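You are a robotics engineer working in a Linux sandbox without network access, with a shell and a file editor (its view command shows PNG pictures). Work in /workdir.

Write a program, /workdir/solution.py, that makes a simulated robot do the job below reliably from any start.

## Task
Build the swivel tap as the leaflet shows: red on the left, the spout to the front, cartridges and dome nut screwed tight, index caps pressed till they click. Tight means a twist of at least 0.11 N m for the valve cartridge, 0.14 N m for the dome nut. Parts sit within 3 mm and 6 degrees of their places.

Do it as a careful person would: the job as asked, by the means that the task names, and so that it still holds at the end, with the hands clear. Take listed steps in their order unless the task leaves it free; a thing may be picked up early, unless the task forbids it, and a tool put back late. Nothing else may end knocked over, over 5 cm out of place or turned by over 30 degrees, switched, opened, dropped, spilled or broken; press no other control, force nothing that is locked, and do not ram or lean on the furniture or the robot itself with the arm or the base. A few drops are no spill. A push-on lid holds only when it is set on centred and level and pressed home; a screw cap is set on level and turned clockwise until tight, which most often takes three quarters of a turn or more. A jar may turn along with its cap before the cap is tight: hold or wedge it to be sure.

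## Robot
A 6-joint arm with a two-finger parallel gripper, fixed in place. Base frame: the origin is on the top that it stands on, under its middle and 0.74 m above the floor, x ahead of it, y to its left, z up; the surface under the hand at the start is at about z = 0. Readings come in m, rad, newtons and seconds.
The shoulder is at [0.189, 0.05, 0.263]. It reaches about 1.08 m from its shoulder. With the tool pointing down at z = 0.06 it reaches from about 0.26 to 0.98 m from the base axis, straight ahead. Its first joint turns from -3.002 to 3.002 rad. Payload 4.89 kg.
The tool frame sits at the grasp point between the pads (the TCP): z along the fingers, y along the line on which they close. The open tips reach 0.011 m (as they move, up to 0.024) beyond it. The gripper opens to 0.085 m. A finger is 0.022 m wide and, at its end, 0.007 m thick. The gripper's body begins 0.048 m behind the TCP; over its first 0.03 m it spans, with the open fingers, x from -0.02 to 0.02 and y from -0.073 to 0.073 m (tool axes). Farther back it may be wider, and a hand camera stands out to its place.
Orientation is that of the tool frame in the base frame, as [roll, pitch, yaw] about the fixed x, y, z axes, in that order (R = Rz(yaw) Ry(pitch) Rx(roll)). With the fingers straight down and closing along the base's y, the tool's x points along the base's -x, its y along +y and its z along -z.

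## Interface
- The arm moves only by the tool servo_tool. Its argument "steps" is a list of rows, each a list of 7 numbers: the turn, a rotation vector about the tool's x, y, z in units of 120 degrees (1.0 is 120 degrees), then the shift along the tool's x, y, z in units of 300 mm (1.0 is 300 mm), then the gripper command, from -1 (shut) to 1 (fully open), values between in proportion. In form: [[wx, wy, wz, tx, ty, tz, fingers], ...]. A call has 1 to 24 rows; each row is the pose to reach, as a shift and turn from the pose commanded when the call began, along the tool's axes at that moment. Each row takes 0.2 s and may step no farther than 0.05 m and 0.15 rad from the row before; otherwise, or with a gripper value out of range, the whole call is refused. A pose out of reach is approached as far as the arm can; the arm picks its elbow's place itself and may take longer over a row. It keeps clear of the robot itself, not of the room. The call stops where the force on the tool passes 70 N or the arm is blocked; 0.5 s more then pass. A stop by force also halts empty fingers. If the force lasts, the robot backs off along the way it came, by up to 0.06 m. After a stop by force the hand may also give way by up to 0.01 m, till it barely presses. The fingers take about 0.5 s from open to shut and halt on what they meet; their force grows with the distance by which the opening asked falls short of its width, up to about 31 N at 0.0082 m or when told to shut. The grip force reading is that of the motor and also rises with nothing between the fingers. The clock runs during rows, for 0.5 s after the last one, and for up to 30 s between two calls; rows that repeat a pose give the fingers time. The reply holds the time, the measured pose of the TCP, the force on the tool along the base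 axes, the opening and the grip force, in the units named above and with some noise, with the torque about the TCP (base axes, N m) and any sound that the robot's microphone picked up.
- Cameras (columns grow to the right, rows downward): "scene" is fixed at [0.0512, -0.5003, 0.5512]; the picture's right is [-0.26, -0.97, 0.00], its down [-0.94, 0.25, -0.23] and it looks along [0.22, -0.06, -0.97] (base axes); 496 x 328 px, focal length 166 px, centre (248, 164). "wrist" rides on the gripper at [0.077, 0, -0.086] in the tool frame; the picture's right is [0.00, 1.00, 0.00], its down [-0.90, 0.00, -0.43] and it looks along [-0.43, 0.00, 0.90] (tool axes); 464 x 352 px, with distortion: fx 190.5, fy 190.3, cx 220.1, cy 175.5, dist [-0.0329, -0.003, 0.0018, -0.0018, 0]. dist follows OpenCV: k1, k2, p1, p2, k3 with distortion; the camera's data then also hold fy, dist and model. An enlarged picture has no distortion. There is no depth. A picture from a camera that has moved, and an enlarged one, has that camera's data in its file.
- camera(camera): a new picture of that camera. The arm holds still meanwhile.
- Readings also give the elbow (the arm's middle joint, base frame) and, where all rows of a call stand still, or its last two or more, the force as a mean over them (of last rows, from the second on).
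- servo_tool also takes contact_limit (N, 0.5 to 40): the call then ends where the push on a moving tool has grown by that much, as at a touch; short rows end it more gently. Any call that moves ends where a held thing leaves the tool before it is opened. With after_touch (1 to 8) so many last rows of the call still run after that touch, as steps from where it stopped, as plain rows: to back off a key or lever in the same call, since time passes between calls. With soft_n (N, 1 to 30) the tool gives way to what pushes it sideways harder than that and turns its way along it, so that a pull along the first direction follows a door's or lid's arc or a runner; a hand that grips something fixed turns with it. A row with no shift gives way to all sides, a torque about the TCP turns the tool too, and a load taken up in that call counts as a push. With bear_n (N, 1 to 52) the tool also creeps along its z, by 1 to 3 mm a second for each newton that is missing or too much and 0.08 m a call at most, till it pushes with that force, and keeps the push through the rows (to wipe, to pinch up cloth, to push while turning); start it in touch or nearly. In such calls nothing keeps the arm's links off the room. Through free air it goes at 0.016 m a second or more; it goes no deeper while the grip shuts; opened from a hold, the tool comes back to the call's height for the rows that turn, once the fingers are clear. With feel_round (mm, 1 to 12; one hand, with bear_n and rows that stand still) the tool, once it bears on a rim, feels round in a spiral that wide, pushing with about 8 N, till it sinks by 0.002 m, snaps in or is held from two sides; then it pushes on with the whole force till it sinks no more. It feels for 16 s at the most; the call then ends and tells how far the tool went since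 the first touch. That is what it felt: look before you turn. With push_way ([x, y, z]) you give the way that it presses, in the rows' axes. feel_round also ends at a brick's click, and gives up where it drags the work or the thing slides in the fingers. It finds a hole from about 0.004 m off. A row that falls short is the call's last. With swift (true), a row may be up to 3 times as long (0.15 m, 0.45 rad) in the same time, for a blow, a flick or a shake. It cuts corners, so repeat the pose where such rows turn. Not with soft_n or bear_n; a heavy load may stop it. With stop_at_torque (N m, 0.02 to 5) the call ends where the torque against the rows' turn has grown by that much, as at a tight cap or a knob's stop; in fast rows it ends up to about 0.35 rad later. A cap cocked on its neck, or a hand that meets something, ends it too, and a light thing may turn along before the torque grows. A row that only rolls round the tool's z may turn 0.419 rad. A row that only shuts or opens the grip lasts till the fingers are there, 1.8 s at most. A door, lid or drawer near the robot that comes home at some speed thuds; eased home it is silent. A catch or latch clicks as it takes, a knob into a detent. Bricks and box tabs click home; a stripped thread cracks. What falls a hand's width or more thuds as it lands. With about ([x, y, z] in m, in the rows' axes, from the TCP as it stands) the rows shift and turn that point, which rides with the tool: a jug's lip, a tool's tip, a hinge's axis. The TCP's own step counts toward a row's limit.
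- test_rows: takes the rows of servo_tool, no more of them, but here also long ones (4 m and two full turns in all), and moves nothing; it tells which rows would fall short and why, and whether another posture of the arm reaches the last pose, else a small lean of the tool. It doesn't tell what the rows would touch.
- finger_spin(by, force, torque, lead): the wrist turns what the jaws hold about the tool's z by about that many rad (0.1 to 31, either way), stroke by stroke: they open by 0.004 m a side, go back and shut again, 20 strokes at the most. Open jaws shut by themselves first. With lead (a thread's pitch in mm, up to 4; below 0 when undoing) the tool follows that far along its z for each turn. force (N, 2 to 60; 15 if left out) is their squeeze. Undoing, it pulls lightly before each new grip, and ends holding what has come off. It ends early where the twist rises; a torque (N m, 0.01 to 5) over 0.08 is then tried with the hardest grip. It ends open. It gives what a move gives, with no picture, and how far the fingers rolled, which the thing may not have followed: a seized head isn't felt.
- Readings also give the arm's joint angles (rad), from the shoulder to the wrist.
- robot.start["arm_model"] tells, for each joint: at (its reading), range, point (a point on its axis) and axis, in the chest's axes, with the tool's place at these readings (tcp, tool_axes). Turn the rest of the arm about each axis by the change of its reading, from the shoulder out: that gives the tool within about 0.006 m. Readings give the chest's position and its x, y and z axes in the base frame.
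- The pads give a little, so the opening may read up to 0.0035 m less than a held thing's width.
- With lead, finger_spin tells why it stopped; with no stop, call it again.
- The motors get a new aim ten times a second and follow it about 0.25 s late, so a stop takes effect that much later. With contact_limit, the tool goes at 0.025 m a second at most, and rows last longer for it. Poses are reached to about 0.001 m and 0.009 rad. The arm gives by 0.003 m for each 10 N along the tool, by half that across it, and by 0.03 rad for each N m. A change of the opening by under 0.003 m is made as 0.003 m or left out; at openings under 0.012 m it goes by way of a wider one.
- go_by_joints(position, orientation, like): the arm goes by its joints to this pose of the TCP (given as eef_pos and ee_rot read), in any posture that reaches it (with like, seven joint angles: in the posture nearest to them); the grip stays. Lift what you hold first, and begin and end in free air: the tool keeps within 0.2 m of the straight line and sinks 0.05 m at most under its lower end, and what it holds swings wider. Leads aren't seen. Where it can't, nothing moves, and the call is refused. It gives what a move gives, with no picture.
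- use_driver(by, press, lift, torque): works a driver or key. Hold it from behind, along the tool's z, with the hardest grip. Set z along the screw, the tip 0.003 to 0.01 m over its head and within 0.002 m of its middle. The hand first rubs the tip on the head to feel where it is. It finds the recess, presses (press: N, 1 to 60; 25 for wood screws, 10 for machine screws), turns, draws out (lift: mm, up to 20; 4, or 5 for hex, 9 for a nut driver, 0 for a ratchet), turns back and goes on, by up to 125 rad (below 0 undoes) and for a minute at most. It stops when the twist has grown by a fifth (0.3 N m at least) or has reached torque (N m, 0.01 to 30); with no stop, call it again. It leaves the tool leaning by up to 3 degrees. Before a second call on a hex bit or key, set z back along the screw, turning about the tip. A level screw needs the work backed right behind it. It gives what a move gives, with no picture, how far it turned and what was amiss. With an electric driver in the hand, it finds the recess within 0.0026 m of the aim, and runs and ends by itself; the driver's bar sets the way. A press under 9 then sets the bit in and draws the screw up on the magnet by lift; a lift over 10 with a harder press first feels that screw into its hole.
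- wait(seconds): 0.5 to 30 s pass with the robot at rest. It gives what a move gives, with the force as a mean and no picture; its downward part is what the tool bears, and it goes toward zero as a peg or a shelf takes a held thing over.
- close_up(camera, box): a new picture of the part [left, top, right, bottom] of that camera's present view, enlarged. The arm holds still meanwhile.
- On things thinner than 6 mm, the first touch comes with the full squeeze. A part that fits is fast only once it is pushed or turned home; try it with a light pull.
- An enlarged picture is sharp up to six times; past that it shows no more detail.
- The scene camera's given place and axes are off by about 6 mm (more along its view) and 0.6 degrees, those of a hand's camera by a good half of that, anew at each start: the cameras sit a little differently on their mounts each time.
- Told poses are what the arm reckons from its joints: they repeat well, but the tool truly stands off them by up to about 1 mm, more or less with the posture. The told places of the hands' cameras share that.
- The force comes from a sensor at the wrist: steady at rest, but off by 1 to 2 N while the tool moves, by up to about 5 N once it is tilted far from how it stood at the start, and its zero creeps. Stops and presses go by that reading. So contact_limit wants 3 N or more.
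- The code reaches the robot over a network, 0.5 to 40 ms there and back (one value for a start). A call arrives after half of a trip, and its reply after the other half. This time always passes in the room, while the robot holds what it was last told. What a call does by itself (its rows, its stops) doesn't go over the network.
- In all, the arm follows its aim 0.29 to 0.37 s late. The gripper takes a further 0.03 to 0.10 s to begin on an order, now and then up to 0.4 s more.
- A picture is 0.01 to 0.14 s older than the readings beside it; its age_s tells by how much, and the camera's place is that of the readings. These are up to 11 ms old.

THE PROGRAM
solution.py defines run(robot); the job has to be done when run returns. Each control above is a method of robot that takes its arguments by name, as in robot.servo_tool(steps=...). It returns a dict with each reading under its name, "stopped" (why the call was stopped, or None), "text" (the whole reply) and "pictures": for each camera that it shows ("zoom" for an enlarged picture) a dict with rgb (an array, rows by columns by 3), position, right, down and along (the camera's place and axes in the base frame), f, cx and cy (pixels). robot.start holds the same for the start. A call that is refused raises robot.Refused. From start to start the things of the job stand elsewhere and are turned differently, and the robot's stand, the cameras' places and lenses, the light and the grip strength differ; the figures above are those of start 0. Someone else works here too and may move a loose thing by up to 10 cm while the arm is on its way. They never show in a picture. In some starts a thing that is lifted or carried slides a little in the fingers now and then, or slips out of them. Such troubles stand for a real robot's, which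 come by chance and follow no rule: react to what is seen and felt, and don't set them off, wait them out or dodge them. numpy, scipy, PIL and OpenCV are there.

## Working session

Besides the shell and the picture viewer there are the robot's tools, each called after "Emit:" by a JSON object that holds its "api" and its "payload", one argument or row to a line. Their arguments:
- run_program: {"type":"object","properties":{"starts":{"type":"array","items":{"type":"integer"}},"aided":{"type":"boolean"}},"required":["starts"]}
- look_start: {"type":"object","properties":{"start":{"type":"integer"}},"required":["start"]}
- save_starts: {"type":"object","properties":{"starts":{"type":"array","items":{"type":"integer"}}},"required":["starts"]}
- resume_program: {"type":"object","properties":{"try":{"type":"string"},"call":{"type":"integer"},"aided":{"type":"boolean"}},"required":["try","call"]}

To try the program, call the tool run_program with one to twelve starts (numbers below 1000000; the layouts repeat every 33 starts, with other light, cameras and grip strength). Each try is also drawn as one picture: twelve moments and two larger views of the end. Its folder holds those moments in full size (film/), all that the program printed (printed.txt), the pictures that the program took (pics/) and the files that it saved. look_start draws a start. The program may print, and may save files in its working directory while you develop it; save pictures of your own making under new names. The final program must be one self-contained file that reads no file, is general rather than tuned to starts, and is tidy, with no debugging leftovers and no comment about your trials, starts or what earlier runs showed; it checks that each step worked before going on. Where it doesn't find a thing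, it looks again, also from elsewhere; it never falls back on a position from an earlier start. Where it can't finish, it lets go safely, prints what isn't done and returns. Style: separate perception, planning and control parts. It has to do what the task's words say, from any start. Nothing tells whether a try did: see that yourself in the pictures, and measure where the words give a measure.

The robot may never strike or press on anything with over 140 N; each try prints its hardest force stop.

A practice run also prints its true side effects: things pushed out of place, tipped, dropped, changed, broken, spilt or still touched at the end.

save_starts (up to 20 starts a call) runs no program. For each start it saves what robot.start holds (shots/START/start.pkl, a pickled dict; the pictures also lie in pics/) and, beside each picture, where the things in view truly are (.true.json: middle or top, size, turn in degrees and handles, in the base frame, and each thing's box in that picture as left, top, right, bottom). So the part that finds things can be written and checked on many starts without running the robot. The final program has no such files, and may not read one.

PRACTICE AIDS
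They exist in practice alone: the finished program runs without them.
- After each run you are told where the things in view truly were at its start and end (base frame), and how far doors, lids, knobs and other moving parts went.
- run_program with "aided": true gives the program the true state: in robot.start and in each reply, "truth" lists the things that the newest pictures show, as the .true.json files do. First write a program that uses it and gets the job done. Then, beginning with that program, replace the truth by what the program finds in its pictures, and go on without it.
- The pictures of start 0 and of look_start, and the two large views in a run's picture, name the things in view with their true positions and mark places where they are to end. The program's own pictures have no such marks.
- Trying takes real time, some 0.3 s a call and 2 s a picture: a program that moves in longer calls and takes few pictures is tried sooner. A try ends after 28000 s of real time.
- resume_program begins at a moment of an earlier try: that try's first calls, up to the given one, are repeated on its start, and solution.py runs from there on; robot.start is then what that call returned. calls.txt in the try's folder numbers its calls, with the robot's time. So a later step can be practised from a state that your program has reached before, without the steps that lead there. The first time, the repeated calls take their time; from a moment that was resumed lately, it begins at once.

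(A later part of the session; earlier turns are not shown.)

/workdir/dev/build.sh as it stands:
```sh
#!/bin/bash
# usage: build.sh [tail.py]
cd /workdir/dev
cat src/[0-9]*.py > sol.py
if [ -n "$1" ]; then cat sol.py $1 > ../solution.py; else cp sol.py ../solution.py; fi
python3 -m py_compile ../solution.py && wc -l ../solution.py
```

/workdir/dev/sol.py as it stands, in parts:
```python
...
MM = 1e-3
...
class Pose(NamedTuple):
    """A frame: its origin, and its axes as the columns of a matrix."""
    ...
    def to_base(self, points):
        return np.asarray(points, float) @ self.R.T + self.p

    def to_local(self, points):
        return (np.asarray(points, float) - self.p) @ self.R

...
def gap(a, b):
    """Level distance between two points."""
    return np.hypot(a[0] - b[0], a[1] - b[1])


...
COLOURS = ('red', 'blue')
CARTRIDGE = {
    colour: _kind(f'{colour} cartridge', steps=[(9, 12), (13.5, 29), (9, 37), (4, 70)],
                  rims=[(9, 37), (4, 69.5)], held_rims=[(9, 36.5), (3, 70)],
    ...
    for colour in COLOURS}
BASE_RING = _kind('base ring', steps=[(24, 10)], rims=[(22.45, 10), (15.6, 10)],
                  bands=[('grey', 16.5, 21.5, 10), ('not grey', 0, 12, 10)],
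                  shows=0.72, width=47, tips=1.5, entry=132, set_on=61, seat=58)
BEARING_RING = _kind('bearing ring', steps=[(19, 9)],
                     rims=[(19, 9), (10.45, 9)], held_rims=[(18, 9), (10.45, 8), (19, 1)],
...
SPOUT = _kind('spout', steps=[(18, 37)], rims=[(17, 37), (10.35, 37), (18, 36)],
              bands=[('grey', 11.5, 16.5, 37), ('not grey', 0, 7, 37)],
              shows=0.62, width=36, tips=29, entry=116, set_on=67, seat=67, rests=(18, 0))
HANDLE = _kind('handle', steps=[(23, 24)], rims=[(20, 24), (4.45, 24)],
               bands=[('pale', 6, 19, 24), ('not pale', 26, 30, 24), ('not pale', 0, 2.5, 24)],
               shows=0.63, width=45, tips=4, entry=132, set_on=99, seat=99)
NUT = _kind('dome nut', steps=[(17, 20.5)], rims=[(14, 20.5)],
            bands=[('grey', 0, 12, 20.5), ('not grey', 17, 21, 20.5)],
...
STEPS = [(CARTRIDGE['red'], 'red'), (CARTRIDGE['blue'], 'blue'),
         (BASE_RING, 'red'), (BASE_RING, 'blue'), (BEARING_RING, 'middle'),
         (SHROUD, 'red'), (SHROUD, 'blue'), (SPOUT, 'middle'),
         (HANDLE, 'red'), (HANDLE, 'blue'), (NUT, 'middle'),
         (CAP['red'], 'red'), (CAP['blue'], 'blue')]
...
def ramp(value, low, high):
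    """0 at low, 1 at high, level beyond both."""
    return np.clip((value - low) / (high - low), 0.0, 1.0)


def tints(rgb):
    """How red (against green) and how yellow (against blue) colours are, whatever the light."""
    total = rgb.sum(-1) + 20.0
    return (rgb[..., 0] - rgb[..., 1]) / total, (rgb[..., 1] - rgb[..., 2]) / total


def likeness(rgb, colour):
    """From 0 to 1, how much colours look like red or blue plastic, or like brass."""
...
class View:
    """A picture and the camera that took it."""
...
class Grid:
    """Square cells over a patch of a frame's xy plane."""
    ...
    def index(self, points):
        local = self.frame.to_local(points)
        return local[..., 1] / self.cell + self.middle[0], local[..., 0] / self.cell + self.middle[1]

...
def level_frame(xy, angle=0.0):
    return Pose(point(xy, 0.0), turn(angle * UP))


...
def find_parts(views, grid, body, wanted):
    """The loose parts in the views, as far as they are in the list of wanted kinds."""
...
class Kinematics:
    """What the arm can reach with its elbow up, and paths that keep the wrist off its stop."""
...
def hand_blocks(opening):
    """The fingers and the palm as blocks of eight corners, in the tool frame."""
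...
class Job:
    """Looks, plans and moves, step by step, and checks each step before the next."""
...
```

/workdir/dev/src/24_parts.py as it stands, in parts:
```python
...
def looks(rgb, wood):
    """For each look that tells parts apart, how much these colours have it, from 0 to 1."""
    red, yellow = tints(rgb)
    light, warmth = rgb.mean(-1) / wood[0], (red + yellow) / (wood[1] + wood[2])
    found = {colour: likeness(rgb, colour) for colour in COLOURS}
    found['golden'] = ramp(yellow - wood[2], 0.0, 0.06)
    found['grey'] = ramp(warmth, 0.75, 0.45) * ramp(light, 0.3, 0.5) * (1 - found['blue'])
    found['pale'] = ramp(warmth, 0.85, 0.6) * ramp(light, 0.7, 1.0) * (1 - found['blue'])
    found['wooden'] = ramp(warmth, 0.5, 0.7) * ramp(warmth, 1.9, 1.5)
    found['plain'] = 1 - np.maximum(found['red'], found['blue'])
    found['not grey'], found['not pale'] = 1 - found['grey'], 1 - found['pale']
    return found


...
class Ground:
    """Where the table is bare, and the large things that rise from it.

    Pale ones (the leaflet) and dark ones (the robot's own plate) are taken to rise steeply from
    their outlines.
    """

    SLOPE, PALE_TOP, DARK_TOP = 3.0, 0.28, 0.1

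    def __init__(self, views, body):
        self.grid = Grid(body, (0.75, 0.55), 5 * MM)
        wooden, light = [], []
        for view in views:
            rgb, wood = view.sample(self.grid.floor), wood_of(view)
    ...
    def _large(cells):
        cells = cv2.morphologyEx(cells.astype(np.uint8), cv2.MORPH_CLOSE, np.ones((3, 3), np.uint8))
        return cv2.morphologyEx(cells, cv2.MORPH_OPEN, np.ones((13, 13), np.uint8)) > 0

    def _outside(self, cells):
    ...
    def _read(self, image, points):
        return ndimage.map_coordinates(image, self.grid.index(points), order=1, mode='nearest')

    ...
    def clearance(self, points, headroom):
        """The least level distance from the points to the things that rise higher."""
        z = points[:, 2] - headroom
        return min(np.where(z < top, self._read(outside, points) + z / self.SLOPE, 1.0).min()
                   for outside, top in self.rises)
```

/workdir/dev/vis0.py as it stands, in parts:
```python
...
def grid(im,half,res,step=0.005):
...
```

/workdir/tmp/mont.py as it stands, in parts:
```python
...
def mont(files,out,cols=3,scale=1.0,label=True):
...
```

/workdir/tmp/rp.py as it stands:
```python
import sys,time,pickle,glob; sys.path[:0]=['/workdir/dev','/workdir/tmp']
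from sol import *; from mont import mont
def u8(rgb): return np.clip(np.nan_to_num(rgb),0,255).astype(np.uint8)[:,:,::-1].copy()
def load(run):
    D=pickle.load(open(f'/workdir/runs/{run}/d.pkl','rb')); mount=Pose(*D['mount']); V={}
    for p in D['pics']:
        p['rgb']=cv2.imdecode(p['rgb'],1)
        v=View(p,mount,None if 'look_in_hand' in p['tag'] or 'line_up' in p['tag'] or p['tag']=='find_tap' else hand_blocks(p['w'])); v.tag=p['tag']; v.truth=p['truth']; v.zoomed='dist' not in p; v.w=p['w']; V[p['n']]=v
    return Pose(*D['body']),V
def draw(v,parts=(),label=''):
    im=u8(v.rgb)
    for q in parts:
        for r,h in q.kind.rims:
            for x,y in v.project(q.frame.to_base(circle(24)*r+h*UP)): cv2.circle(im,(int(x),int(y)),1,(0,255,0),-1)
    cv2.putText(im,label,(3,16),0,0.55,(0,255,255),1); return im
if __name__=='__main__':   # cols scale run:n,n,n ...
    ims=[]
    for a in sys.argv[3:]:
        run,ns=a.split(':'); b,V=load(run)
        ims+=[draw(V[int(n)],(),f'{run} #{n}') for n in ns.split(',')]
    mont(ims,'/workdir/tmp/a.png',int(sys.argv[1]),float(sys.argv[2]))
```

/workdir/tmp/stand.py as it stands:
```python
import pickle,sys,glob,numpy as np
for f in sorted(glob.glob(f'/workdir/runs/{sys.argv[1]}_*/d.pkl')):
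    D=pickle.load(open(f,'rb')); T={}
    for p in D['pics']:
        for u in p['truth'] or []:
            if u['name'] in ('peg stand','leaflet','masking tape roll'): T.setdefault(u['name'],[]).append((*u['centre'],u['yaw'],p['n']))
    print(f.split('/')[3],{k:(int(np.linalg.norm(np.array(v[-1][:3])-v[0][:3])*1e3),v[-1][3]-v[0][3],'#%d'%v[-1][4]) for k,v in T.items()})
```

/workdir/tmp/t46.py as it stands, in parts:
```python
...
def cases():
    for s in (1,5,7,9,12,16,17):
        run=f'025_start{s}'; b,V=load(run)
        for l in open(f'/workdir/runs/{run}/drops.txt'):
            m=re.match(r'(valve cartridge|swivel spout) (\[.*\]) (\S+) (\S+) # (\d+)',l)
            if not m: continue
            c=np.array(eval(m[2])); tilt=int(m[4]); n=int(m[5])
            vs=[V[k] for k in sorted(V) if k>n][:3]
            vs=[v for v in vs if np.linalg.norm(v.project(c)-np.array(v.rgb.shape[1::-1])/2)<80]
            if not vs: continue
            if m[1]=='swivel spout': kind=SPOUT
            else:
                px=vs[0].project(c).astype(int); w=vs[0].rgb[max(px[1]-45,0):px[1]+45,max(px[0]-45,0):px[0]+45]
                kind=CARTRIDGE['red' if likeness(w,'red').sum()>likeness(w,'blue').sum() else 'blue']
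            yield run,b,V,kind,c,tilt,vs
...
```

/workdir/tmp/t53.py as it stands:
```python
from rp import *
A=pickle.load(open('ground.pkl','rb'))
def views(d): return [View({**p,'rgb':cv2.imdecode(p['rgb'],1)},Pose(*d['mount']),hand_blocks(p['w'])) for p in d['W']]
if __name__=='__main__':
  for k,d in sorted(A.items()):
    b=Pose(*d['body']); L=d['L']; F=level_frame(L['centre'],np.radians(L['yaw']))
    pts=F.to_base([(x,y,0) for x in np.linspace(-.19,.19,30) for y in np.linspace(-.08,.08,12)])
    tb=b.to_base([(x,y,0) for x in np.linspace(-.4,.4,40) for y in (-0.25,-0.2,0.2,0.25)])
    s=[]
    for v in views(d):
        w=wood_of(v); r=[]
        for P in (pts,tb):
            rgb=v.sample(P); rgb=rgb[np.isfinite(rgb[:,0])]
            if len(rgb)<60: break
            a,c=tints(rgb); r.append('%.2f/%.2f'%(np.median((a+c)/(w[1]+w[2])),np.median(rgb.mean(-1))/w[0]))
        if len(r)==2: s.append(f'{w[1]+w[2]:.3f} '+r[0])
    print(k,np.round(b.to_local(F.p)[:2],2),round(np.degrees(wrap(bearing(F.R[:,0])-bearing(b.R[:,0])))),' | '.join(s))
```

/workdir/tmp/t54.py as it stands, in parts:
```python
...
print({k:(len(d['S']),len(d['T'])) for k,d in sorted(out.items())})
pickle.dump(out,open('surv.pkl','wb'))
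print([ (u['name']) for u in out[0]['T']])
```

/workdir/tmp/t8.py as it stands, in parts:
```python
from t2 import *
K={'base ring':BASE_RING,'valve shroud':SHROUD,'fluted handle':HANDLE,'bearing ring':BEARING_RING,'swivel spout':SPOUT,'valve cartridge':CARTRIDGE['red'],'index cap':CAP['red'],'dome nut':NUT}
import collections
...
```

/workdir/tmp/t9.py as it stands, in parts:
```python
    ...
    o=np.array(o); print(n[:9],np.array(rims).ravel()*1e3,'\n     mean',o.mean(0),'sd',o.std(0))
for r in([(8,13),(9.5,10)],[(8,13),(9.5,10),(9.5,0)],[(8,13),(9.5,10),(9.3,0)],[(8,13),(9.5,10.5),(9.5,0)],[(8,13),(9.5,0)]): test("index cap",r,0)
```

```bash
cd /workdir; cat dev/src/22_rims.py
```

```text
# ---- circles -------------------------------------------------------------------------

def edge_channels(rgb):
    """Brightness and two tints, scaled so that a step of 0.1 is a plain edge in any of them."""
    red, yellow = tints(rgb)
    return np.stack([0.5 * np.log(rgb.mean(-1) + 15.0), 1.5 * red, 1.5 * yellow], -1)


def ring_offsets(radius, cell):
    """Offsets from the middle of a square kernel that holds a circle, as complex numbers."""
    span = np.arange(-int(radius / cell) - 2, int(radius / cell) + 3) * cell
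    return span[None, :] + 1j * span[:, None]


def correlate(image, kernel):
    return cv2.filter2D(image.astype(np.float32), -1, kernel.astype(np.float32), borderType=cv2.BORDER_CONSTANT)


class Plan:
    """A view redrawn as seen from straight above, true to scale at one height."""

    def __init__(self, view, grid, z):
        self.cell = grid.cell
        rgb = view.sample(grid.level(z))
        seen = np.isfinite(rgb[..., 0]).astype(np.float32)
        self.seen = cv2.erode(seen, np.ones((7, 7), np.uint8))
        self.rgb = np.nan_to_num(rgb)
        smooth = cv2.GaussianBlur(edge_channels(self.rgb), (0, 0), 0.9)
        along_y, along_x = np.gradient(smooth, axis=(0, 1))
        doubled = ((along_x + 1j * along_y) ** 2).sum(-1)
        self.edges = doubled / (np.abs(doubled) + 0.012 ** 2) * self.seen

    def rim(self, radius):
        """For each cell, how much of a circle of this radius shows round it, up to 1."""
        offsets = ring_offsets(radius, self.cell)
        weight = np.exp(-0.5 * ((np.abs(offsets) - radius) / (0.6 * self.cell)) ** 2)
        kernel = weight / weight.sum() * np.exp(2j * np.angle(offsets))
        return correlate(self.edges.real, kernel.real) + correlate(self.edges.imag, kernel.imag)

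    def band(self, image, inner, outer):
        """For each cell, the mean of an image over a ring-shaped band round it."""
        distance = np.abs(ring_offsets(outer, self.cell))
        kernel = (distance >= inner) & (distance <= outer)
        return correlate(image * self.seen, kernel / kernel.sum())


def even_contrast(profiles):
    """Like edge_channels for rows of colours, but so that blur leaves an edge in its place."""
    light = (profiles + 15.0) ** 1.4
    red, green, blue = np.moveaxis(0.36 * light / light.mean((1, 2), keepdims=True), -1, 0)
    return np.stack([(red + green + blue) / 3, red - green, green - blue], -1)


def open_ways(eye, covers, radius, height):
    """The ways from the axis in which no higher cylinder (radius, height) hides a rim from the eye."""
    ways = circle(64)
    for other_radius, other_height in covers:
        if other_height > height:
            places = ways * radius + height * UP
            shares = np.linspace(0.1, 1, 10)[:, None, None] * (other_height - height) / (eye[2] - height)
            crossings = places + (eye - places) * shares
            ways = ways[np.hypot(crossings[..., 0], crossings[..., 1]).min(0) > other_radius + 0.2 * MM]
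    return ways


def trace_rims(view, frame, rims, window):
    """The edges that lie nearest to a part's rims, as rows of (place, radius, height); the number
    of places where edges are due; and the share of those that is in view."""
    steps = np.linspace(-2 * window, 2 * window, 41)
    covers = [*rims, *((radius, top - frame.p[2]) for radius, top in view.covers)]
    found, seen = [], []
    for radius, height in rims:
        ways = open_ways(frame.to_local(view.camera.p), covers, radius, height)
        if len(ways) == 0:
            continue
        places = frame.to_base(ways[:, None] * (radius + steps)[:, None] + height * UP)
        profiles = view.sample(places)
        visible = np.isfinite(profiles).all((1, 2))
        slope = ndimage.gaussian_filter1d(even_contrast(np.nan_to_num(profiles)), 2.5, axis=1, order=1, mode='nearest')
        strength = np.linalg.norm(slope, axis=-1) * 2.5 * np.sqrt(2 * np.pi)
        inner = strength[:, 1:-1]
        peaks = (inner > strength[:, :-2]) & (inner >= strength[:, 2:]) & (inner > 0.025)
        merit = peaks * np.sqrt(inner) * np.exp(-0.5 * (steps[1:-1] / window) ** 2)
        for row in np.flatnonzero(visible & (merit.max(1) > 0)):
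            k = merit[row].argmax() + 1
            before, peak, after = strength[row, k - 1:k + 2]
            fraction = 0.5 * (before - after) / (before - 2 * peak + after)
            place = places[row, k] + fraction * (places[row, k + 1] - places[row, k])
            found.append([*place, radius, height])
        seen.extend(visible)
    return np.array(found).reshape(-1, 5), len(seen), np.mean(seen or [0])


def rim_errors(view, frame, edges):
    """How far traced edges lie outside the rims of a part with this frame."""
    eye = frame.to_local(view.camera.p)
    rays = frame.to_local(edges[:, :3]) - eye
    hits = eye + rays * ((edges[:, 4] - eye[2]) / rays[:, 2])[:, None]
    return np.hypot(hits[:, 0], hits[:, 1]) - edges[:, 3]


def fit_rims(views, frame_of, spread, rims, windows=(1.5 * MM, 0.8 * MM, 0.6 * MM)):
    """Fits a part's rims to the edges in some views.

    frame_of turns the unknowns into the part's frame; they start at zero and are expected to stay
    within about `spread`. Gives the frame and the share of the rims that lies on edges.
    """
    spread = np.asarray(spread, float)
    unknowns = np.zeros(len(spread))
    for window in windows:
        traced = [(view, *trace_rims(view, frame_of(unknowns), rims, window)) for view in views]
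        traced = [(view, edges, due * max(seen, 0.7)) for view, edges, due, seen in traced if seen >= 0.4]
        if sum(len(edges) for _, edges, _ in traced) < 16:
            return frame_of(unknowns), 0.0

        def misses(x):
            frame = frame_of(x)
            return np.concatenate([rim_errors(view, frame, edges) for view, edges, _ in traced]) / window

        def errors(x):
            miss = misses(x)
            return np.concatenate([0.6 * np.sign(miss) * np.sqrt(np.log1p((miss / 0.3) ** 2)), x / spread])

        unknowns = least_squares(errors, unknowns, x_scale=spread).x
    on_edge = np.exp(-(misses(unknowns) / 0.85) ** 2).sum()
    return frame_of(unknowns), on_edge / sum(due for _, _, due in traced)


def slid(frame):
    """The frames that differ from this one by a shift across its z axis."""
    return lambda x: Pose(frame.to_base(point(x, 0)), frame.R)


def slid_and_tipped(frame, height):
    """The frames that differ from this one by any shift, and by a tilt about a point of its axis."""
    def frame_of(x):
        R = frame.R @ turn(point(x[3:], 0))
        return Pose(frame.to_base(x[:3] + height * UP) - height * R[:, 2], R)

    return frame_of


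def search_rims(view, frame, rims, search):
    """The frame within `search` across the z axis of this one where the rims fit, and how well."""
    grid = Grid(frame, np.full(2, search + rims[0][0] + 4 * MM), 0.6 * MM)
    plans = {height: Plan(view, grid, height) for height in {h for _, h in rims}}
    response = sum(plans[height].rim(radius) for radius, height in rims)
    response[np.linalg.norm(grid.floor - frame.p, axis=-1) > search] = -np.inf
    start = Pose(grid.floor.reshape(-1, 3)[response.argmax()], frame.R)
    return fit_rims([view], slid(start), (3 * MM, 3 * MM), rims)


def locate(view, part, search, shifts=(0.0,)):
    """A part as a close view shows it, near where it is expected.

    It is taken to have the expected height and tilt unless plainly different ones fit better;
    those are sought from each of the shifts along its axis. Height shows by size, so it is less
    sure for a small part.
    """
    rims = part.kind.rims
    best = Part(part.kind, *search_rims(view, part.frame, rims, search))
    to_beat = max(best.score + 0.04, 0.65)
    for shift in shifts:
        start, _ = search_rims(view, part.frame.shifted(shift * part.frame.R[:, 2]), rims, search)
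        frame, fit = fit_rims([view], slid_and_tipped(start, rims[0][1]), (3 * MM,) * 3 + (0.1, 0.1), rims,
                              (2.5 * MM, 1.5 * MM, 0.8 * MM, 0.6 * MM))
        change = part.frame.inverse().carry(frame)
        if fit > to_beat and (abs(change.p[2]) > (5 * MM) ** 2 / rims[0][0] or lean(change) > np.radians(1.5)):
            best, to_beat = Part(part.kind, frame, fit), fit
    return best


def locate_held(view, part):
    """A part as it shows between the fingers: it may have slid along the pads or tipped between them."""
    rims, pivot, axes = part.kind.held_rims, part.top, view.tool.R

    def pinched(slide):
        def frame_of(x):
            R = turn(x[3] * axes[:, 1])
            return Pose(pivot + axes @ (x[:3] + slide) + R @ (part.frame.p - pivot), R @ part.frame.R)

        return frame_of

    best = Part(part.kind, part.frame, 0.0)
    for along, across in product((0, 3, 6, 10, 14), (0, 3, -3)):
        frame, fit = fit_rims([view], pinched(np.array([across, 0, along]) * MM), (2 * MM, 0.5 * MM, 2 * MM, 0.03),
                              rims, (2 * MM, 1.2 * MM, 0.8 * MM, 0.6 * MM))
        if fit > best.score + 0.03:
            best = Part(part.kind, frame, fit)
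        if best.score > 0.88:
            break
    return best


# ---- the camera's mount --------------------------------------------------------------

BODY_MARKS = ([((STATION[colour], -DOT_FRONT, DECK_TOP), [(DOT_RADIUS, 0.0)]) for colour in COLOURS]
              + [((STATION[colour], 0.0, SOCKET_TOP), [(r, 0.0) for r in SOCKET_RIMS]) for colour in COLOURS]
              + [((0.0, 0.0, STUD_TOP), [(STUD_RIM, 0.0)])])


def sight_marks(view, body, search):
    """The marks of the bare body that a view shows, as (view, place on the body, pixel)."""
    sightings = []
    for mark, rims in BODY_MARKS:
        frame, fit = search_rims(view, Pose(body.to_base(mark), body.R), rims, min(search, 1.5 * rims[0][0]))
        if fit > 0.5:
            sightings.append((view, np.array(mark), view.project(frame.p)))
    return sightings


def solve_mount(sightings, body):
    """The camera's true mount and the body's frame that explain the sightings best, and the
    typical error that is left."""
    spread = np.array([4 * MM] * 3 + [0.008] * 3 + [0.02, 0.02, 0.1])

    def unpack(x):
        mount = Pose(CAMERA_MOUNT.p + x[:3], turn(x[3:6]) @ CAMERA_MOUNT.R)
        return mount, level_frame(body.p[:2] + x[6:8], bearing(body.R[:, 0]) + x[8])

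    def misses(x):
        mount, frame = unpack(x)
        result = []
        for view, mark, pixel in sightings:
            view.set_mount(mount)
            place = frame.to_base(mark)
            result.append((view.project(place) - pixel) / view.focal * np.linalg.norm(place - view.camera.p))
        return np.array(result)

    def errors(x):
        return np.concatenate([misses(x).ravel() / (0.25 * MM), x / spread])

    x = least_squares(errors, np.zeros(9), loss='soft_l1', x_scale=spread).x
    x = least_squares(errors, x, loss='cauchy', x_scale=spread).x
    return (*unpack(x), np.median(np.linalg.norm(misses(x), axis=1)))
```

```bash
cd /workdir/tmp; cat > t55.py <<'E'
from rp import *
import sol
A=pickle.load(open('surv.pkl','rb'))
old=sol.looks
def new(rgb,wood):
    red, yellow = tints(rgb)
    light, warmth = rgb.mean(-1) / wood[0], 1+(red + yellow - wood[1] - wood[2])/0.15
    found = {colour: likeness(rgb, colour) for colour in COLOURS}
    found['golden'] = ramp(yellow - wood[2], 0.0, 0.06)
    found['grey'] = ramp(warmth, 0.75, 0.45) * ramp(light, 0.3, 0.5) * (1 - found['blue'])
    found['pale'] = ramp(warmth, 0.85, 0.6) * ramp(light, 0.7, 1.0) * (1 - found['blue'])
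    found['wooden'] = ramp(warmth, 0.5, 0.7) * ramp(warmth, 1.9, 1.5)
    found['plain'] = 1 - np.maximum(found['red'], found['blue'])
    found['not grey'], found['not pale'] = 1 - found['grey'], 1 - found['pale']
    return found
NAMES={'base ring':'base ring','shroud':'valve shroud','handle':'fluted handle','bearing ring':'bearing ring','spout':'swivel spout','dome nut':'dome nut'}
def tn(k): return NAMES.get(k.name,'valve cartridge' if 'cartr' in k.name else 'index cap')
def test(k,cast):
    d=A[k]; b=Pose(*d['body'])
    V=[View({**p,'rgb':np.clip(cv2.imdecode(p['rgb'],1)*np.array([1+cast,1,1-cast]),0,255)},Pose(*d['mount']),hand_blocks(p['w'])) for p in d['S']]
    P=find_parts(V,Grid(b,Job.SURVEYED,1.5*MM),b,[s[0] for s in STEPS])
    bad=[];sc={}
    for p in P:
        c=p.frame.to_base([0.0615,0,0.0305] if p.kind is SPOUT else [0,0,p.kind.height/2])
        e=min([gap(c,u['centre']) for u in d['T'] if u['name']==tn(p.kind)],default=1)
        if e>0.008: bad.append(p.kind.name)
        n=p.kind.name.replace('red ','').replace('blue ',''); sc[n]=min(sc.get(n,1),p.score)
    return f'{len(P)} bad{bad} '+' '.join('%.2f'%sc.get(n,0) for n in ('cartridge','base ring','bearing ring','shroud','spout','handle','dome nut','cap'))
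if __name__=='__main__':
    cast=float(sys.argv[1])
    for k in map(int,sys.argv[2:]):
        r=[]
        for f in (old,new):
            sol.looks=f; r.append(test(k,cast))
        print(k,cast,' | '.join(r),flush=True)
E
export OMP_NUM_THREADS=1; (timeout 560 python3 t55.py 0 15 2 40 0 14 9 > o1 &  timeout 560 python3 t55.py 0.05 15 2 40 > o2;  timeout 300 python3 t55.py -0.05 0 14 9 >> o2; wait); cat o1 o2
```

```text
15 0.0 13 bad[] 0.49 0.67 0.78 0.65 0.86 0.51 0.79 0.61 | 13 bad[] 0.49 0.67 0.78 0.66 0.86 0.51 0.80 0.61
2 0.0 13 bad[] 0.55 0.70 0.86 0.76 0.84 0.49 0.81 0.60 | 13 bad[] 0.55 0.70 0.86 0.76 0.85 0.49 0.81 0.60
40 0.0 13 bad[] 0.59 0.68 0.85 0.69 0.83 0.50 0.42 0.61 | 13 bad[] 0.59 0.68 0.86 0.69 0.83 0.50 0.42 0.61
0 0.0 13 bad[] 0.41 0.75 0.84 0.84 0.82 0.60 0.83 0.62 | 13 bad[] 0.41 0.75 0.84 0.83 0.82 0.60 0.83 0.62
14 0.0 13 bad[] 0.60 0.58 0.50 0.63 0.73 0.46 0.71 0.54 | 13 bad[] 0.60 0.58 0.50 0.63 0.73 0.46 0.71 0.54
9 0.0 13 bad[] 0.63 0.76 0.83 0.82 0.86 0.66 0.88 0.67 | 13 bad[] 0.63 0.76 0.82 0.82 0.86 0.66 0.88 0.67
15 0.05 13 bad[] 0.43 0.61 0.70 0.55 0.83 0.51 0.75 0.60 | 13 bad[] 0.43 0.66 0.73 0.60 0.85 0.51 0.80 0.60
2 0.05 13 bad[] 0.52 0.68 0.86 0.74 0.84 0.49 0.82 0.56 | 13 bad[] 0.52 0.69 0.86 0.75 0.85 0.49 0.82 0.56
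40 0.05 13 bad[] 0.55 0.67 0.87 0.69 0.82 0.49 0.39 0.63 | 13 bad[] 0.55 0.67 0.85 0.69 0.82 0.49 0.40 0.63
0 -0.05 13 bad[] 0.42 0.73 0.84 0.84 0.83 0.59 0.84 0.63 | 13 bad[] 0.42 0.74 0.84 0.83 0.83 0.59 0.85 0.63
14 -0.05 13 bad[] 0.61 0.57 0.50 0.64 0.73 0.46 0.72 0.56 | 13 bad[] 0.61 0.57 0.50 0.64 0.73 0.47 0.71 0.56
9 -0.05 13 bad[] 0.62 0.77 0.83 0.82 0.86 0.66 0.87 0.68 | 13 bad[] 0.62 0.77 0.82 0.82 0.86 0.66 0.87 0.68
```

```bash
cd /workdir/tmp; python3 - <<'E'
from rp import *
S=pickle.load(open('/workdir/shots/0/start.pkl','rb'))
K=Kinematics(S); print(vars(K))
E
cd ..; python3 - <<'E'
import re
p='dev/src/24_parts.py'; s=open(p).read()
s=s.replace("light, warmth = rgb.mean(-1) / wood[0], (red + yellow) / (wood[1] + wood[2])",
"light, warmth = rgb.mean(-1) / wood[0], 1 + (red - wood[1] + yellow - wood[2]) / 0.15    # both are 1 for wood")
s=s.replace('''    Pale ones (the leaflet) and dark ones (the robot's own plate) are taken to rise steeply from
    their outlines.
''','''    Pale ones (the leaflet) and dark ones (the robot's own plate) are taken to rise steeply from
    their outlines, leaning away from the line of the body.
''')
s=s.replace('''        z = points[:, 2] - headroom
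        return min(np.where(z < top, self._read(outside, points) + z / self.SLOPE, 1.0).min()
                   for outside, top in self.rises)
''','''        body, z = self.grid.frame, points[:, 2] - headroom
        feet = points - np.outer(np.sign(body.to_local(points)[:, 1]) * z / self.SLOPE, body.R[:, 1])
        return min(np.where(z < top, self._read(outside, feet), 1.0).min() for outside, top in self.rises)
''')
s=s.replace('''        cells = cv2.morphologyEx(cells.astype(np.uint8), cv2.MORPH_CLOSE, np.ones((3, 3), np.uint8))
        return cv2.morphologyEx(cells, cv2.MORPH_OPEN, np.ones((13, 13), np.uint8)) > 0
''','''        """The large patches among these cells, with their holes and notches filled."""
        cells = cells.astype(np.uint8)
        for operation, size in ((cv2.MORPH_CLOSE, 3), (cv2.MORPH_OPEN, 13), (cv2.MORPH_CLOSE, 19)):
            cells = cv2.morphologyEx(cells, operation, np.ones((size, size), np.uint8))
        return cells > 0
''')
open(p,'w').write(s)
E
cd dev; ./build.sh trace.py; cd ../tmp; cat > t56.py <<'E'
from t53 import *
ims=[]
for k,d in sorted(A.items()):
    b=Pose(*d['body']); L=d['L']; F=level_frame(L['centre'],np.radians(L['yaw']))
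    G=Ground(views(d),b); o=G.rises[0][0]
    im=np.dstack([(o>0)*255,(G.rises[1][0]>0)*255,(G.to_edge>0)*255]).astype(np.uint8).copy()
    c=F.to_base(np.array([(1,1,0),(1,-1,0),(-1,-1,0),(-1,1,0)])*np.array(L['size'])/2)
    r,cc=G.grid.index(c); cv2.polylines(im,[np.stack([cc,r],1).astype(np.int32)],True,(0,0,255),1)
    im=im[::-1].copy(); cv2.putText(im,str(k),(130,120),0,0.6,(0,0,0),1); ims.append(im)
mont(ims,'/workdir/tmp/a.png',6,0.8)
E
python3 t56.py
```

```text
{'shoulder': array([6.000e-02, 1.000e-04, 2.631e-01]), 'upper_arm': np.float64(0.42501337839151904), 'forearm': np.float64(0.3920060056853794), 'wrist_link': np.float64(0.09994753999999997), 'side_offset': np.float64(0.13399998), 'hand_length': np.float64(0.24204966826041527)}
2180 ../solution.py
```

View /workdir/tmp/a.png

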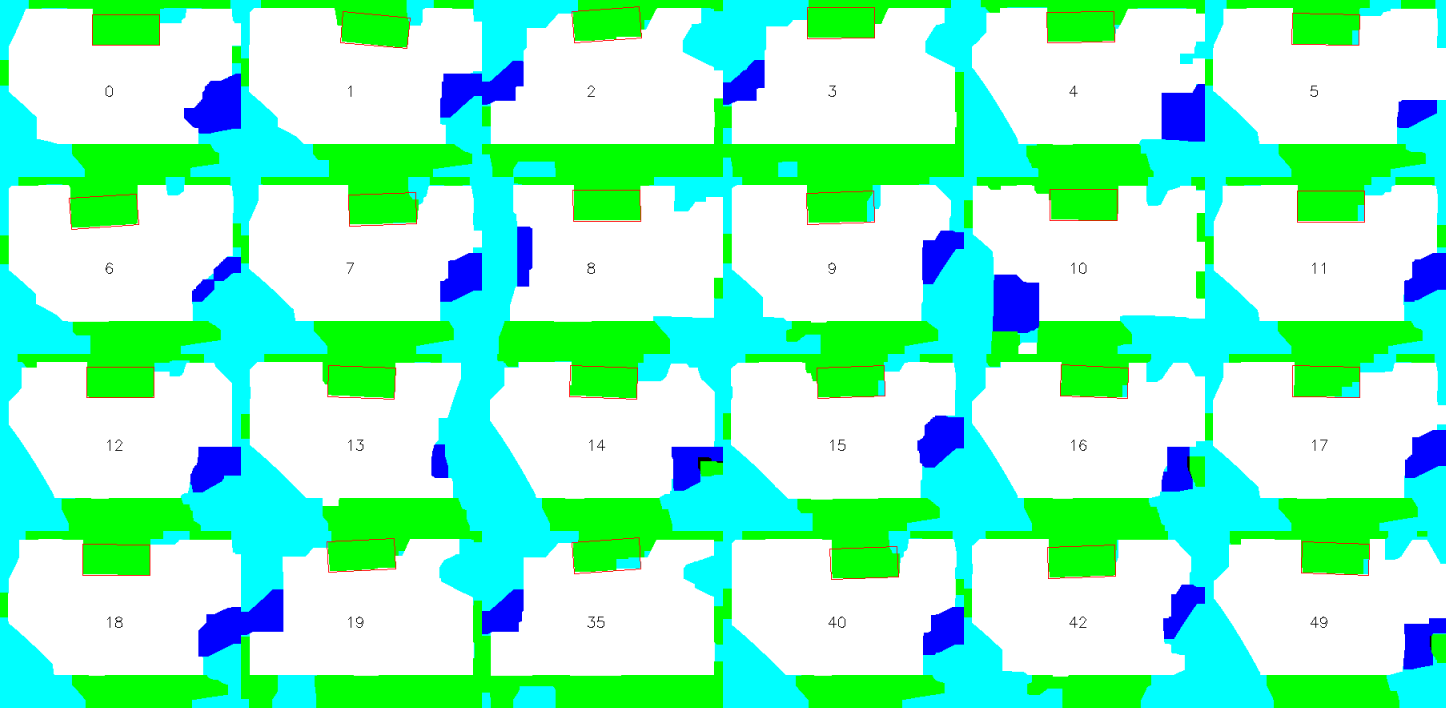

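```bash
cd /workdir/tmp; sed -i "s/for u in p\['truth'\] or \[\]/for u in p.get('truth') or []/" stand.py; python3 stand.py '0*' | grep -v "'leaflet': (0" | cut -c1-170; python3 - <<'E'
import pickle,numpy as np
from rp import *
A=pickle.load(open('surv.pkl','rb'))
for k,d in sorted(A.items()):
    b=Pose(*d['body']); P=np.array([b.to_local(u['centre']) for u in d['T'] if u['name'] not in('leaflet','sealant cartridge','masking tape roll')])
    print(k,np.round(P[:,:2].min(0),2),np.round(P[:,:2].max(0),2),'robot',np.round(b.to_local([0.06,0,0])[:2],2),[(u['name'][:7],np.round(b.to_local(u['centre']),2).tolist()) for u in d['T'] if u['name'] in('sealant cartridge','masking tape roll')])
E
```

```text
015_start0 {}
015_start1 {}
0 [-0.35 -0.13] [0.35 0.17] robot [ 0.56 -0.21] [('sealant', [-0.5, 0.4, 0.14])]
1 [-0.17 -0.14] [0.39 0.2 ] robot [ 0.54 -0.12] [('sealant', [-0.5, 0.4, 0.14])]
2 [-0.28 -0.11] [0.35 0.21] robot [-0.54  0.13] []
3 [-0.3  -0.21] [0.41 0.18] robot [-0.54  0.13] []
4 [-0.34 -0.1 ] [0.4  0.21] robot [ 0.54 -0.22] [('sealant', [-0.5, 0.4, 0.14])]
5 [-0.26 -0.1 ] [0.4  0.21] robot [ 0.55 -0.16] [('sealant', [-0.5, 0.4, 0.14])]
6 [-0.38 -0.16] [0.36 0.19] robot [ 0.51 -0.18] [('sealant', [-0.5, 0.4, 0.14])]
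7 [-0.31 -0.21] [0.4  0.21] robot [ 0.54 -0.17] [('sealant', [-0.5, 0.4, 0.14])]
8 [-0.31 -0.09] [0.42 0.21] robot [-0.49  0.08] [('masking', [0.52, 0.39, 0.01])]
9 [-0.31 -0.12] [0.37 0.2 ] robot [ 0.54 -0.07] [('sealant', [-0.5, 0.4, 0.14])]
10 [-0.3 -0.2] [0.5  0.21] robot [-0.45 -0.16] [('sealant', [-0.5, 0.4, 0.14]), ('masking', [0.52, 0.39, 0.01])]
11 [-0.3  -0.19] [0.39 0.18] robot [ 0.54 -0.17] [('sealant', [-0.5, 0.4, 0.14])]
12 [-0.29 -0.19] [0.39 0.21] robot [ 0.49 -0.22] [('sealant', [-0.5, 0.4, 0.14]), ('masking', [0.52, 0.39, 0.01])]
13 [-0.27 -0.18] [0.37 0.19] robot [ 0.49 -0.07] [('sealant', [-0.5, 0.4, 0.14])]
14 [-0.23 -0.08] [0.4  0.21] robot [ 0.49 -0.22] [('sealant', [-0.5, 0.4, 0.14]), ('masking', [0.52, 0.39, 0.01])]
15 [-0.33 -0.11] [0.35 0.19] robot [ 0.56 -0.11] [('sealant', [-0.5, 0.4, 0.14])]
16 [-0.28 -0.11] [0.4  0.18] robot [ 0.54 -0.22] [('sealant', [-0.5, 0.4, 0.14]), ('masking', [0.52, 0.39, 0.01])]
17 [-0.34 -0.12] [0.39 0.2 ] robot [ 0.54 -0.17] [('sealant', [-0.5, 0.4, 0.14])]
18 [-0.36 -0.07] [0.38 0.22] robot [ 0.54 -0.17] [('sealant', [-0.5, 0.4, 0.14])]
19 [-0.24 -0.17] [0.35 0.19] robot [-0.54  0.13] []
35 [-0.28 -0.11] [0.34 0.21] robot [-0.54  0.13] []
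40 [-0.31 -0.21] [0.4  0.21] robot [ 0.54 -0.17] [('sealant', [-0.5, 0.4, 0.14])]
42 [-0.31 -0.12] [0.37 0.2 ] robot [ 0.54 -0.07] [('sealant', [-0.5, 0.4, 0.14])]
49 [-0.28 -0.11] [0.4  0.18] robot [ 0.54 -0.22] [('sealant', [-0.5, 0.4, 0.14]), ('masking', [0.52, 0.39, 0.01])]Traceback (most recent call last):
  File "/workdir/tmp/stand.py", line 3, in <module>
    D=pickle.load(open(f,'rb')); T={}
EOFError: Ran out of input
```

View /workdir/runs/027_start15/film/10_723s.png

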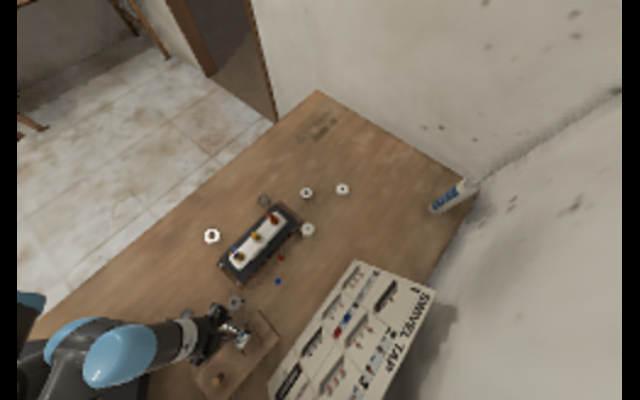

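```bash
cd /workdir/tmp; sed -i "s/    D=pickle.load(open(f,'rb')); T={}/    try: D=pickle.load(open(f,'rb')); T={}\n    except EOFError: continue/" stand.py; python3 stand.py '0*' | grep -v "'leaflet': (0" | cut -c1-170; grep -n 'left the tool\|!! \|set_down\|pick <\|go #.*grip\|fallen ' ../runs/027_start18/log.txt | cut -c1-260 | head -60
```

```text
015_start0 {}
015_start1 {}
015_start12 {}
015_start13 {}
015_start16 {}
015_start18 {}
015_start19 {}
015_start3 {}
015_start8 {}
019_start10 {}
026_start15 {'peg stand': (1, -1.0, '#1042'), 'leaflet': (13, -1.0, '#1042'), 'masking tape roll': (0, 0.0, '#1024')}
027_start15 {'peg stand': (4, -2.0, '#476'), 'leaflet': (35, -2.0, '#462'), 'masking tape roll': (0, 0.0, '#376')}
43:      pick <red cartridge [388.7, -341.6, 6.0] lean 0.0 yaw 0.0 s 0.64>
46:          go #51  -> <opt 0.02 [388.7, -341.6, 118.9] <grip fit 36.0 tilt 0>> 0.0s
58:      #61 81s servo_ 12  [532.7, -254.1, 155.0] F [-0.3, 0.1, 0.2] w 0.0 21.9 stopped: the held thing left the tool (injected)
59:      !! go a free move ended early: stopped: the held thing left the tool (injected)
60:    !! set_on a free move ended early: stopped: the held thing left the tool (injected)
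78:        seek_fallen red cartridge 
86:          fallen 3 guess <red cartridge [427.5, -290.2, 35.2] lean 99.0 yaw -144.0 s 0.50> -> <red cartridge [425.4, -290.6, 32.3] lean 104.2 yaw -148.3 s 0.78> centre [407.6, -261.7, 23.7] [([0.407, -0.263, 0.024], -149.0, 108), ([0.441, -0.328, 0.041], -1
102:      pick <red cartridge [425.4, -290.6, 32.3] lean 104.2 yaw -148.3 s 0.78>
111:          fallen 3 guess <red cartridge [425.4, -290.6, 32.3] lean 104.2 yaw -148.3 s 0.78> -> <red cartridge [424.7, -289.8, 32.6] lean 105.1 yaw -148.3 s 0.77> centre [407.0, -261.1, 23.5] [([0.407, -0.263, 0.024], -149.0, 108), ([0.441, -0.328, 0.041], 
115:          go #103  -> <opt 6.00 [414.6, -273.4, 118.8] <grip shift 39.0 tilt 105>> 0.0s
127:      set_down
134:      pick <red cartridge [400.7, -92.7, 17.9] lean 99.0 yaw 180.0 s 1.00>
139:            !! go there is no way to get there
142:          fallen 2 guess <red cartridge [400.7, -92.7, 17.9] lean 99.0 yaw 180.0 s 1.00> -> <red cartridge [408.1, -94.9, 16.5] lean 99.2 yaw -178.8 s 0.81> centre [407.3, -60.4, 10.9] [([0.407, -0.061, 0.01], 176.0, 99), ([0.441, -0.328, 0.041], -163.0, 0
144:          go #128  -> <opt 3.61 [407.4, -61.0, 119.7] <grip stand 39.0 tilt 55>> 0.0s
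156:      set_down
164:      pick <red cartridge [425.6, -42.6, 0.0] lean 0.0 yaw 150.0 s 1.00>
167:          go #148  -> <opt 0.00 [425.6, -42.6, 118.9] <grip fit 36.0 tilt 0>> 0.0s
177:      !! pick the red cartridge has slipped in the fingers
178:    !! fetch the red cartridge has slipped in the fingers
182:        set_down
204:        seek_fallen red cartridge 
212:          fallen 3 guess <red cartridge [428.0, 7.4, -0.0] lean 0.0 yaw 0.0 s 0.42> -> <red cartridge [426.7, 7.4, -0.4] lean 0.3 yaw 77.3 s 0.70> centre [426.6, 7.4, 34.6] [([0.426, 0.007, 0.035], -174.0, 0), ([0.441, -0.328, 0.041], -163.0, 0)]
228:      pick <red cartridge [427.3, 7.7, 0.0] lean 0.0 yaw 0.0 s 0.49>
231:          go #194  -> <opt 0.00 [427.3, 7.7, 118.9] <grip fit 36.0 tilt 0>> 0.0s
250:      #212 321s servo_ 13  [606.4, -117.5, 171.6] F [0.2, 0.3, 0.2] w 0.0 24.1 heard: thud stopped in row 8: the held thing left the tool; the commanded pose is now the measured one
251:      !! go a free move ended early: stopped in row 8: the held thing left the tool; the commanded pose is now the measured one
252:    !! set_on a free move ended early: stopped in row 8: the held thing left the tool; the commanded pose is now the measured one
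270:        seek_fallen red cartridge 
278:          fallen 3 guess <red cartridge [611.4, -36.1, 17.2] lean 99.0 yaw 120.0 s 0.56> -> <red cartridge [613.0, -36.6, 17.8] lean 101.4 yaw 122.5 s 0.81> centre [642.0, -18.1, 10.8] [([0.641, -0.019, 0.01], 32.0, 99), ([0.441, -0.328, 0.041], -163.0, 0)
294:      pick <red cartridge [613.0, -36.6, 17.8] lean 101.4 yaw 122.5 s 0.81>
303:          fallen 3 guess <red cartridge [613.0, -36.6, 17.8] lean 101.4 yaw 122.5 s 0.81> -> <red cartridge [613.2, -36.3, 17.5] lean 100.9 yaw 122.5 s 0.80> centre [642.2, -17.8, 10.9] [([0.641, -0.019, 0.01], 32.0, 99), ([0.441, -0.328, 0.041], -163.0, 0
306:          go #253  -> <opt 3.85 [642.1, -17.8, 119.4] <grip stand 39.0 tilt 55>> 0.0s
316:      set_down
324:      pick <red cartridge [675.5, -17.1, 0.0] lean 0.0 yaw -120.0 s 1.00>
327:          go #271  -> <opt 0.00 [675.5, -17.1, 118.9] <grip fit 36.0 tilt 0>> 0.0s
340:      #283 436s servo_ 5  [674.8, -14.8, 118.8] F [0.6, 0.5, 0.1] w 0.0 21.9 stopped in row 5: the held thing left the tool; the commanded pose is now the measured one
341:      !! pick a free move ended early: stopped in row 5: the held thing left the tool; the commanded pose is now the measured one
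342:    !! fetch a free move ended early: stopped in row 5: the held thing left the tool; the commanded pose is now the measured one
360:        seek_fallen red cartridge 
368:          fallen 3 guess <red cartridge [655.9, 1.5, 17.2] lean 99.0 yaw -114.0 s 0.53> -> <red cartridge [655.9, 1.2, 17.3] lean 100.9 yaw -114.2 s 0.76> centre [624.5, 15.3, 10.7] [([0.624, 0.015, 0.01], 156.0, 99), ([0.441, -0.328, 0.041], -163.0, 0)]
384:      pick <red cartridge [655.9, 1.2, 17.3] lean 100.9 yaw -114.2 s 0.76>
393:          fallen 3 guess <red cartridge [655.9, 1.2, 17.3] lean 100.9 yaw -114.2 s 0.76> -> <red cartridge [655.9, 1.3, 17.3] lean 100.6 yaw -114.0 s 0.76> centre [624.5, 15.3, 10.8] [([0.624, 0.015, 0.01], 156.0, 99), ([0.441, -0.328, 0.041], -163.0, 0)]
395:          go #323  -> <opt 3.61 [624.6, 15.2, 119.5] <grip stand 39.0 tilt 55>> 0.0s
403:      set_down
411:      pick <red cartridge [625.4, 32.8, 0.0] lean 0.0 yaw -90.0 s 1.00>
414:          go #339  -> <opt 0.00 [625.4, 32.8, 118.9] <grip fit 36.0 tilt 0>> 0.0s
457:      pick <blue cartridge [441.6, -326.6, 6.0] lean 0.0 yaw 0.0 s 0.64>
460:          go #374  -> <opt 0.00 [441.6, -326.6, 118.9] <grip fit 36.0 tilt 0>> 0.0s
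471:      #383 678s servo_ 5  [441.1, -327.0, 119.0] F [0.2, 0.2, 0.3] w 0.0 23.9 stopped: the held thing left the tool (injected)
472:      !! pick a free move ended early: stopped: the held thing left the tool (injected)
473:    !! fetch a free move ended early: stopped: the held thing left the tool (injected)
491:        seek_fallen blue cartridge 
499:          fallen 3 guess <blue cartridge [443.7, -325.1, -0.0] lean 0.0 yaw 54.0 s 0.43> -> <blue cartridge [442.3, -327.5, 3.6] lean 0.2 yaw 89.0 s 0.65> centre [442.2, -327.5, 38.6] [([0.676, -0.168, 0.097], -26.0, 0), ([0.441, -0.328, 0.041], 178.0, 0)]
519:        seek_fallen blue cartridge 
527:          fallen 3 guess <blue cartridge [441.2, -327.6, -0.0] lean 0.0 yaw 0.0 s 0.41> -> <blue cartridge [442.1, -327.3, 3.0] lean 0.8 yaw 65.5 s 0.65> centre [441.9, -327.8, 38.0] [([0.676, -0.168, 0.097], -26.0, 0), ([0.441, -0.328, 0.041], 178.0, 0)]
542:      pick <blue cartridge [442.1, -327.1, 6.0] lean 0.0 yaw 0.0 s 0.54>
545:          go #450  -> <opt 0.00 [442.1, -327.1, 118.9] <grip fit 36.0 tilt 0>> 0.0s
577:      pick <bearing ring [871.3, -208.5, 0.0] lean 0.0 yaw 0.0 s 0.74>
580:          go #474  -> <opt 0.00 [871.3, -208.5, 117.9] <grip fit 52.0 tilt 0>> 0.0s
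```

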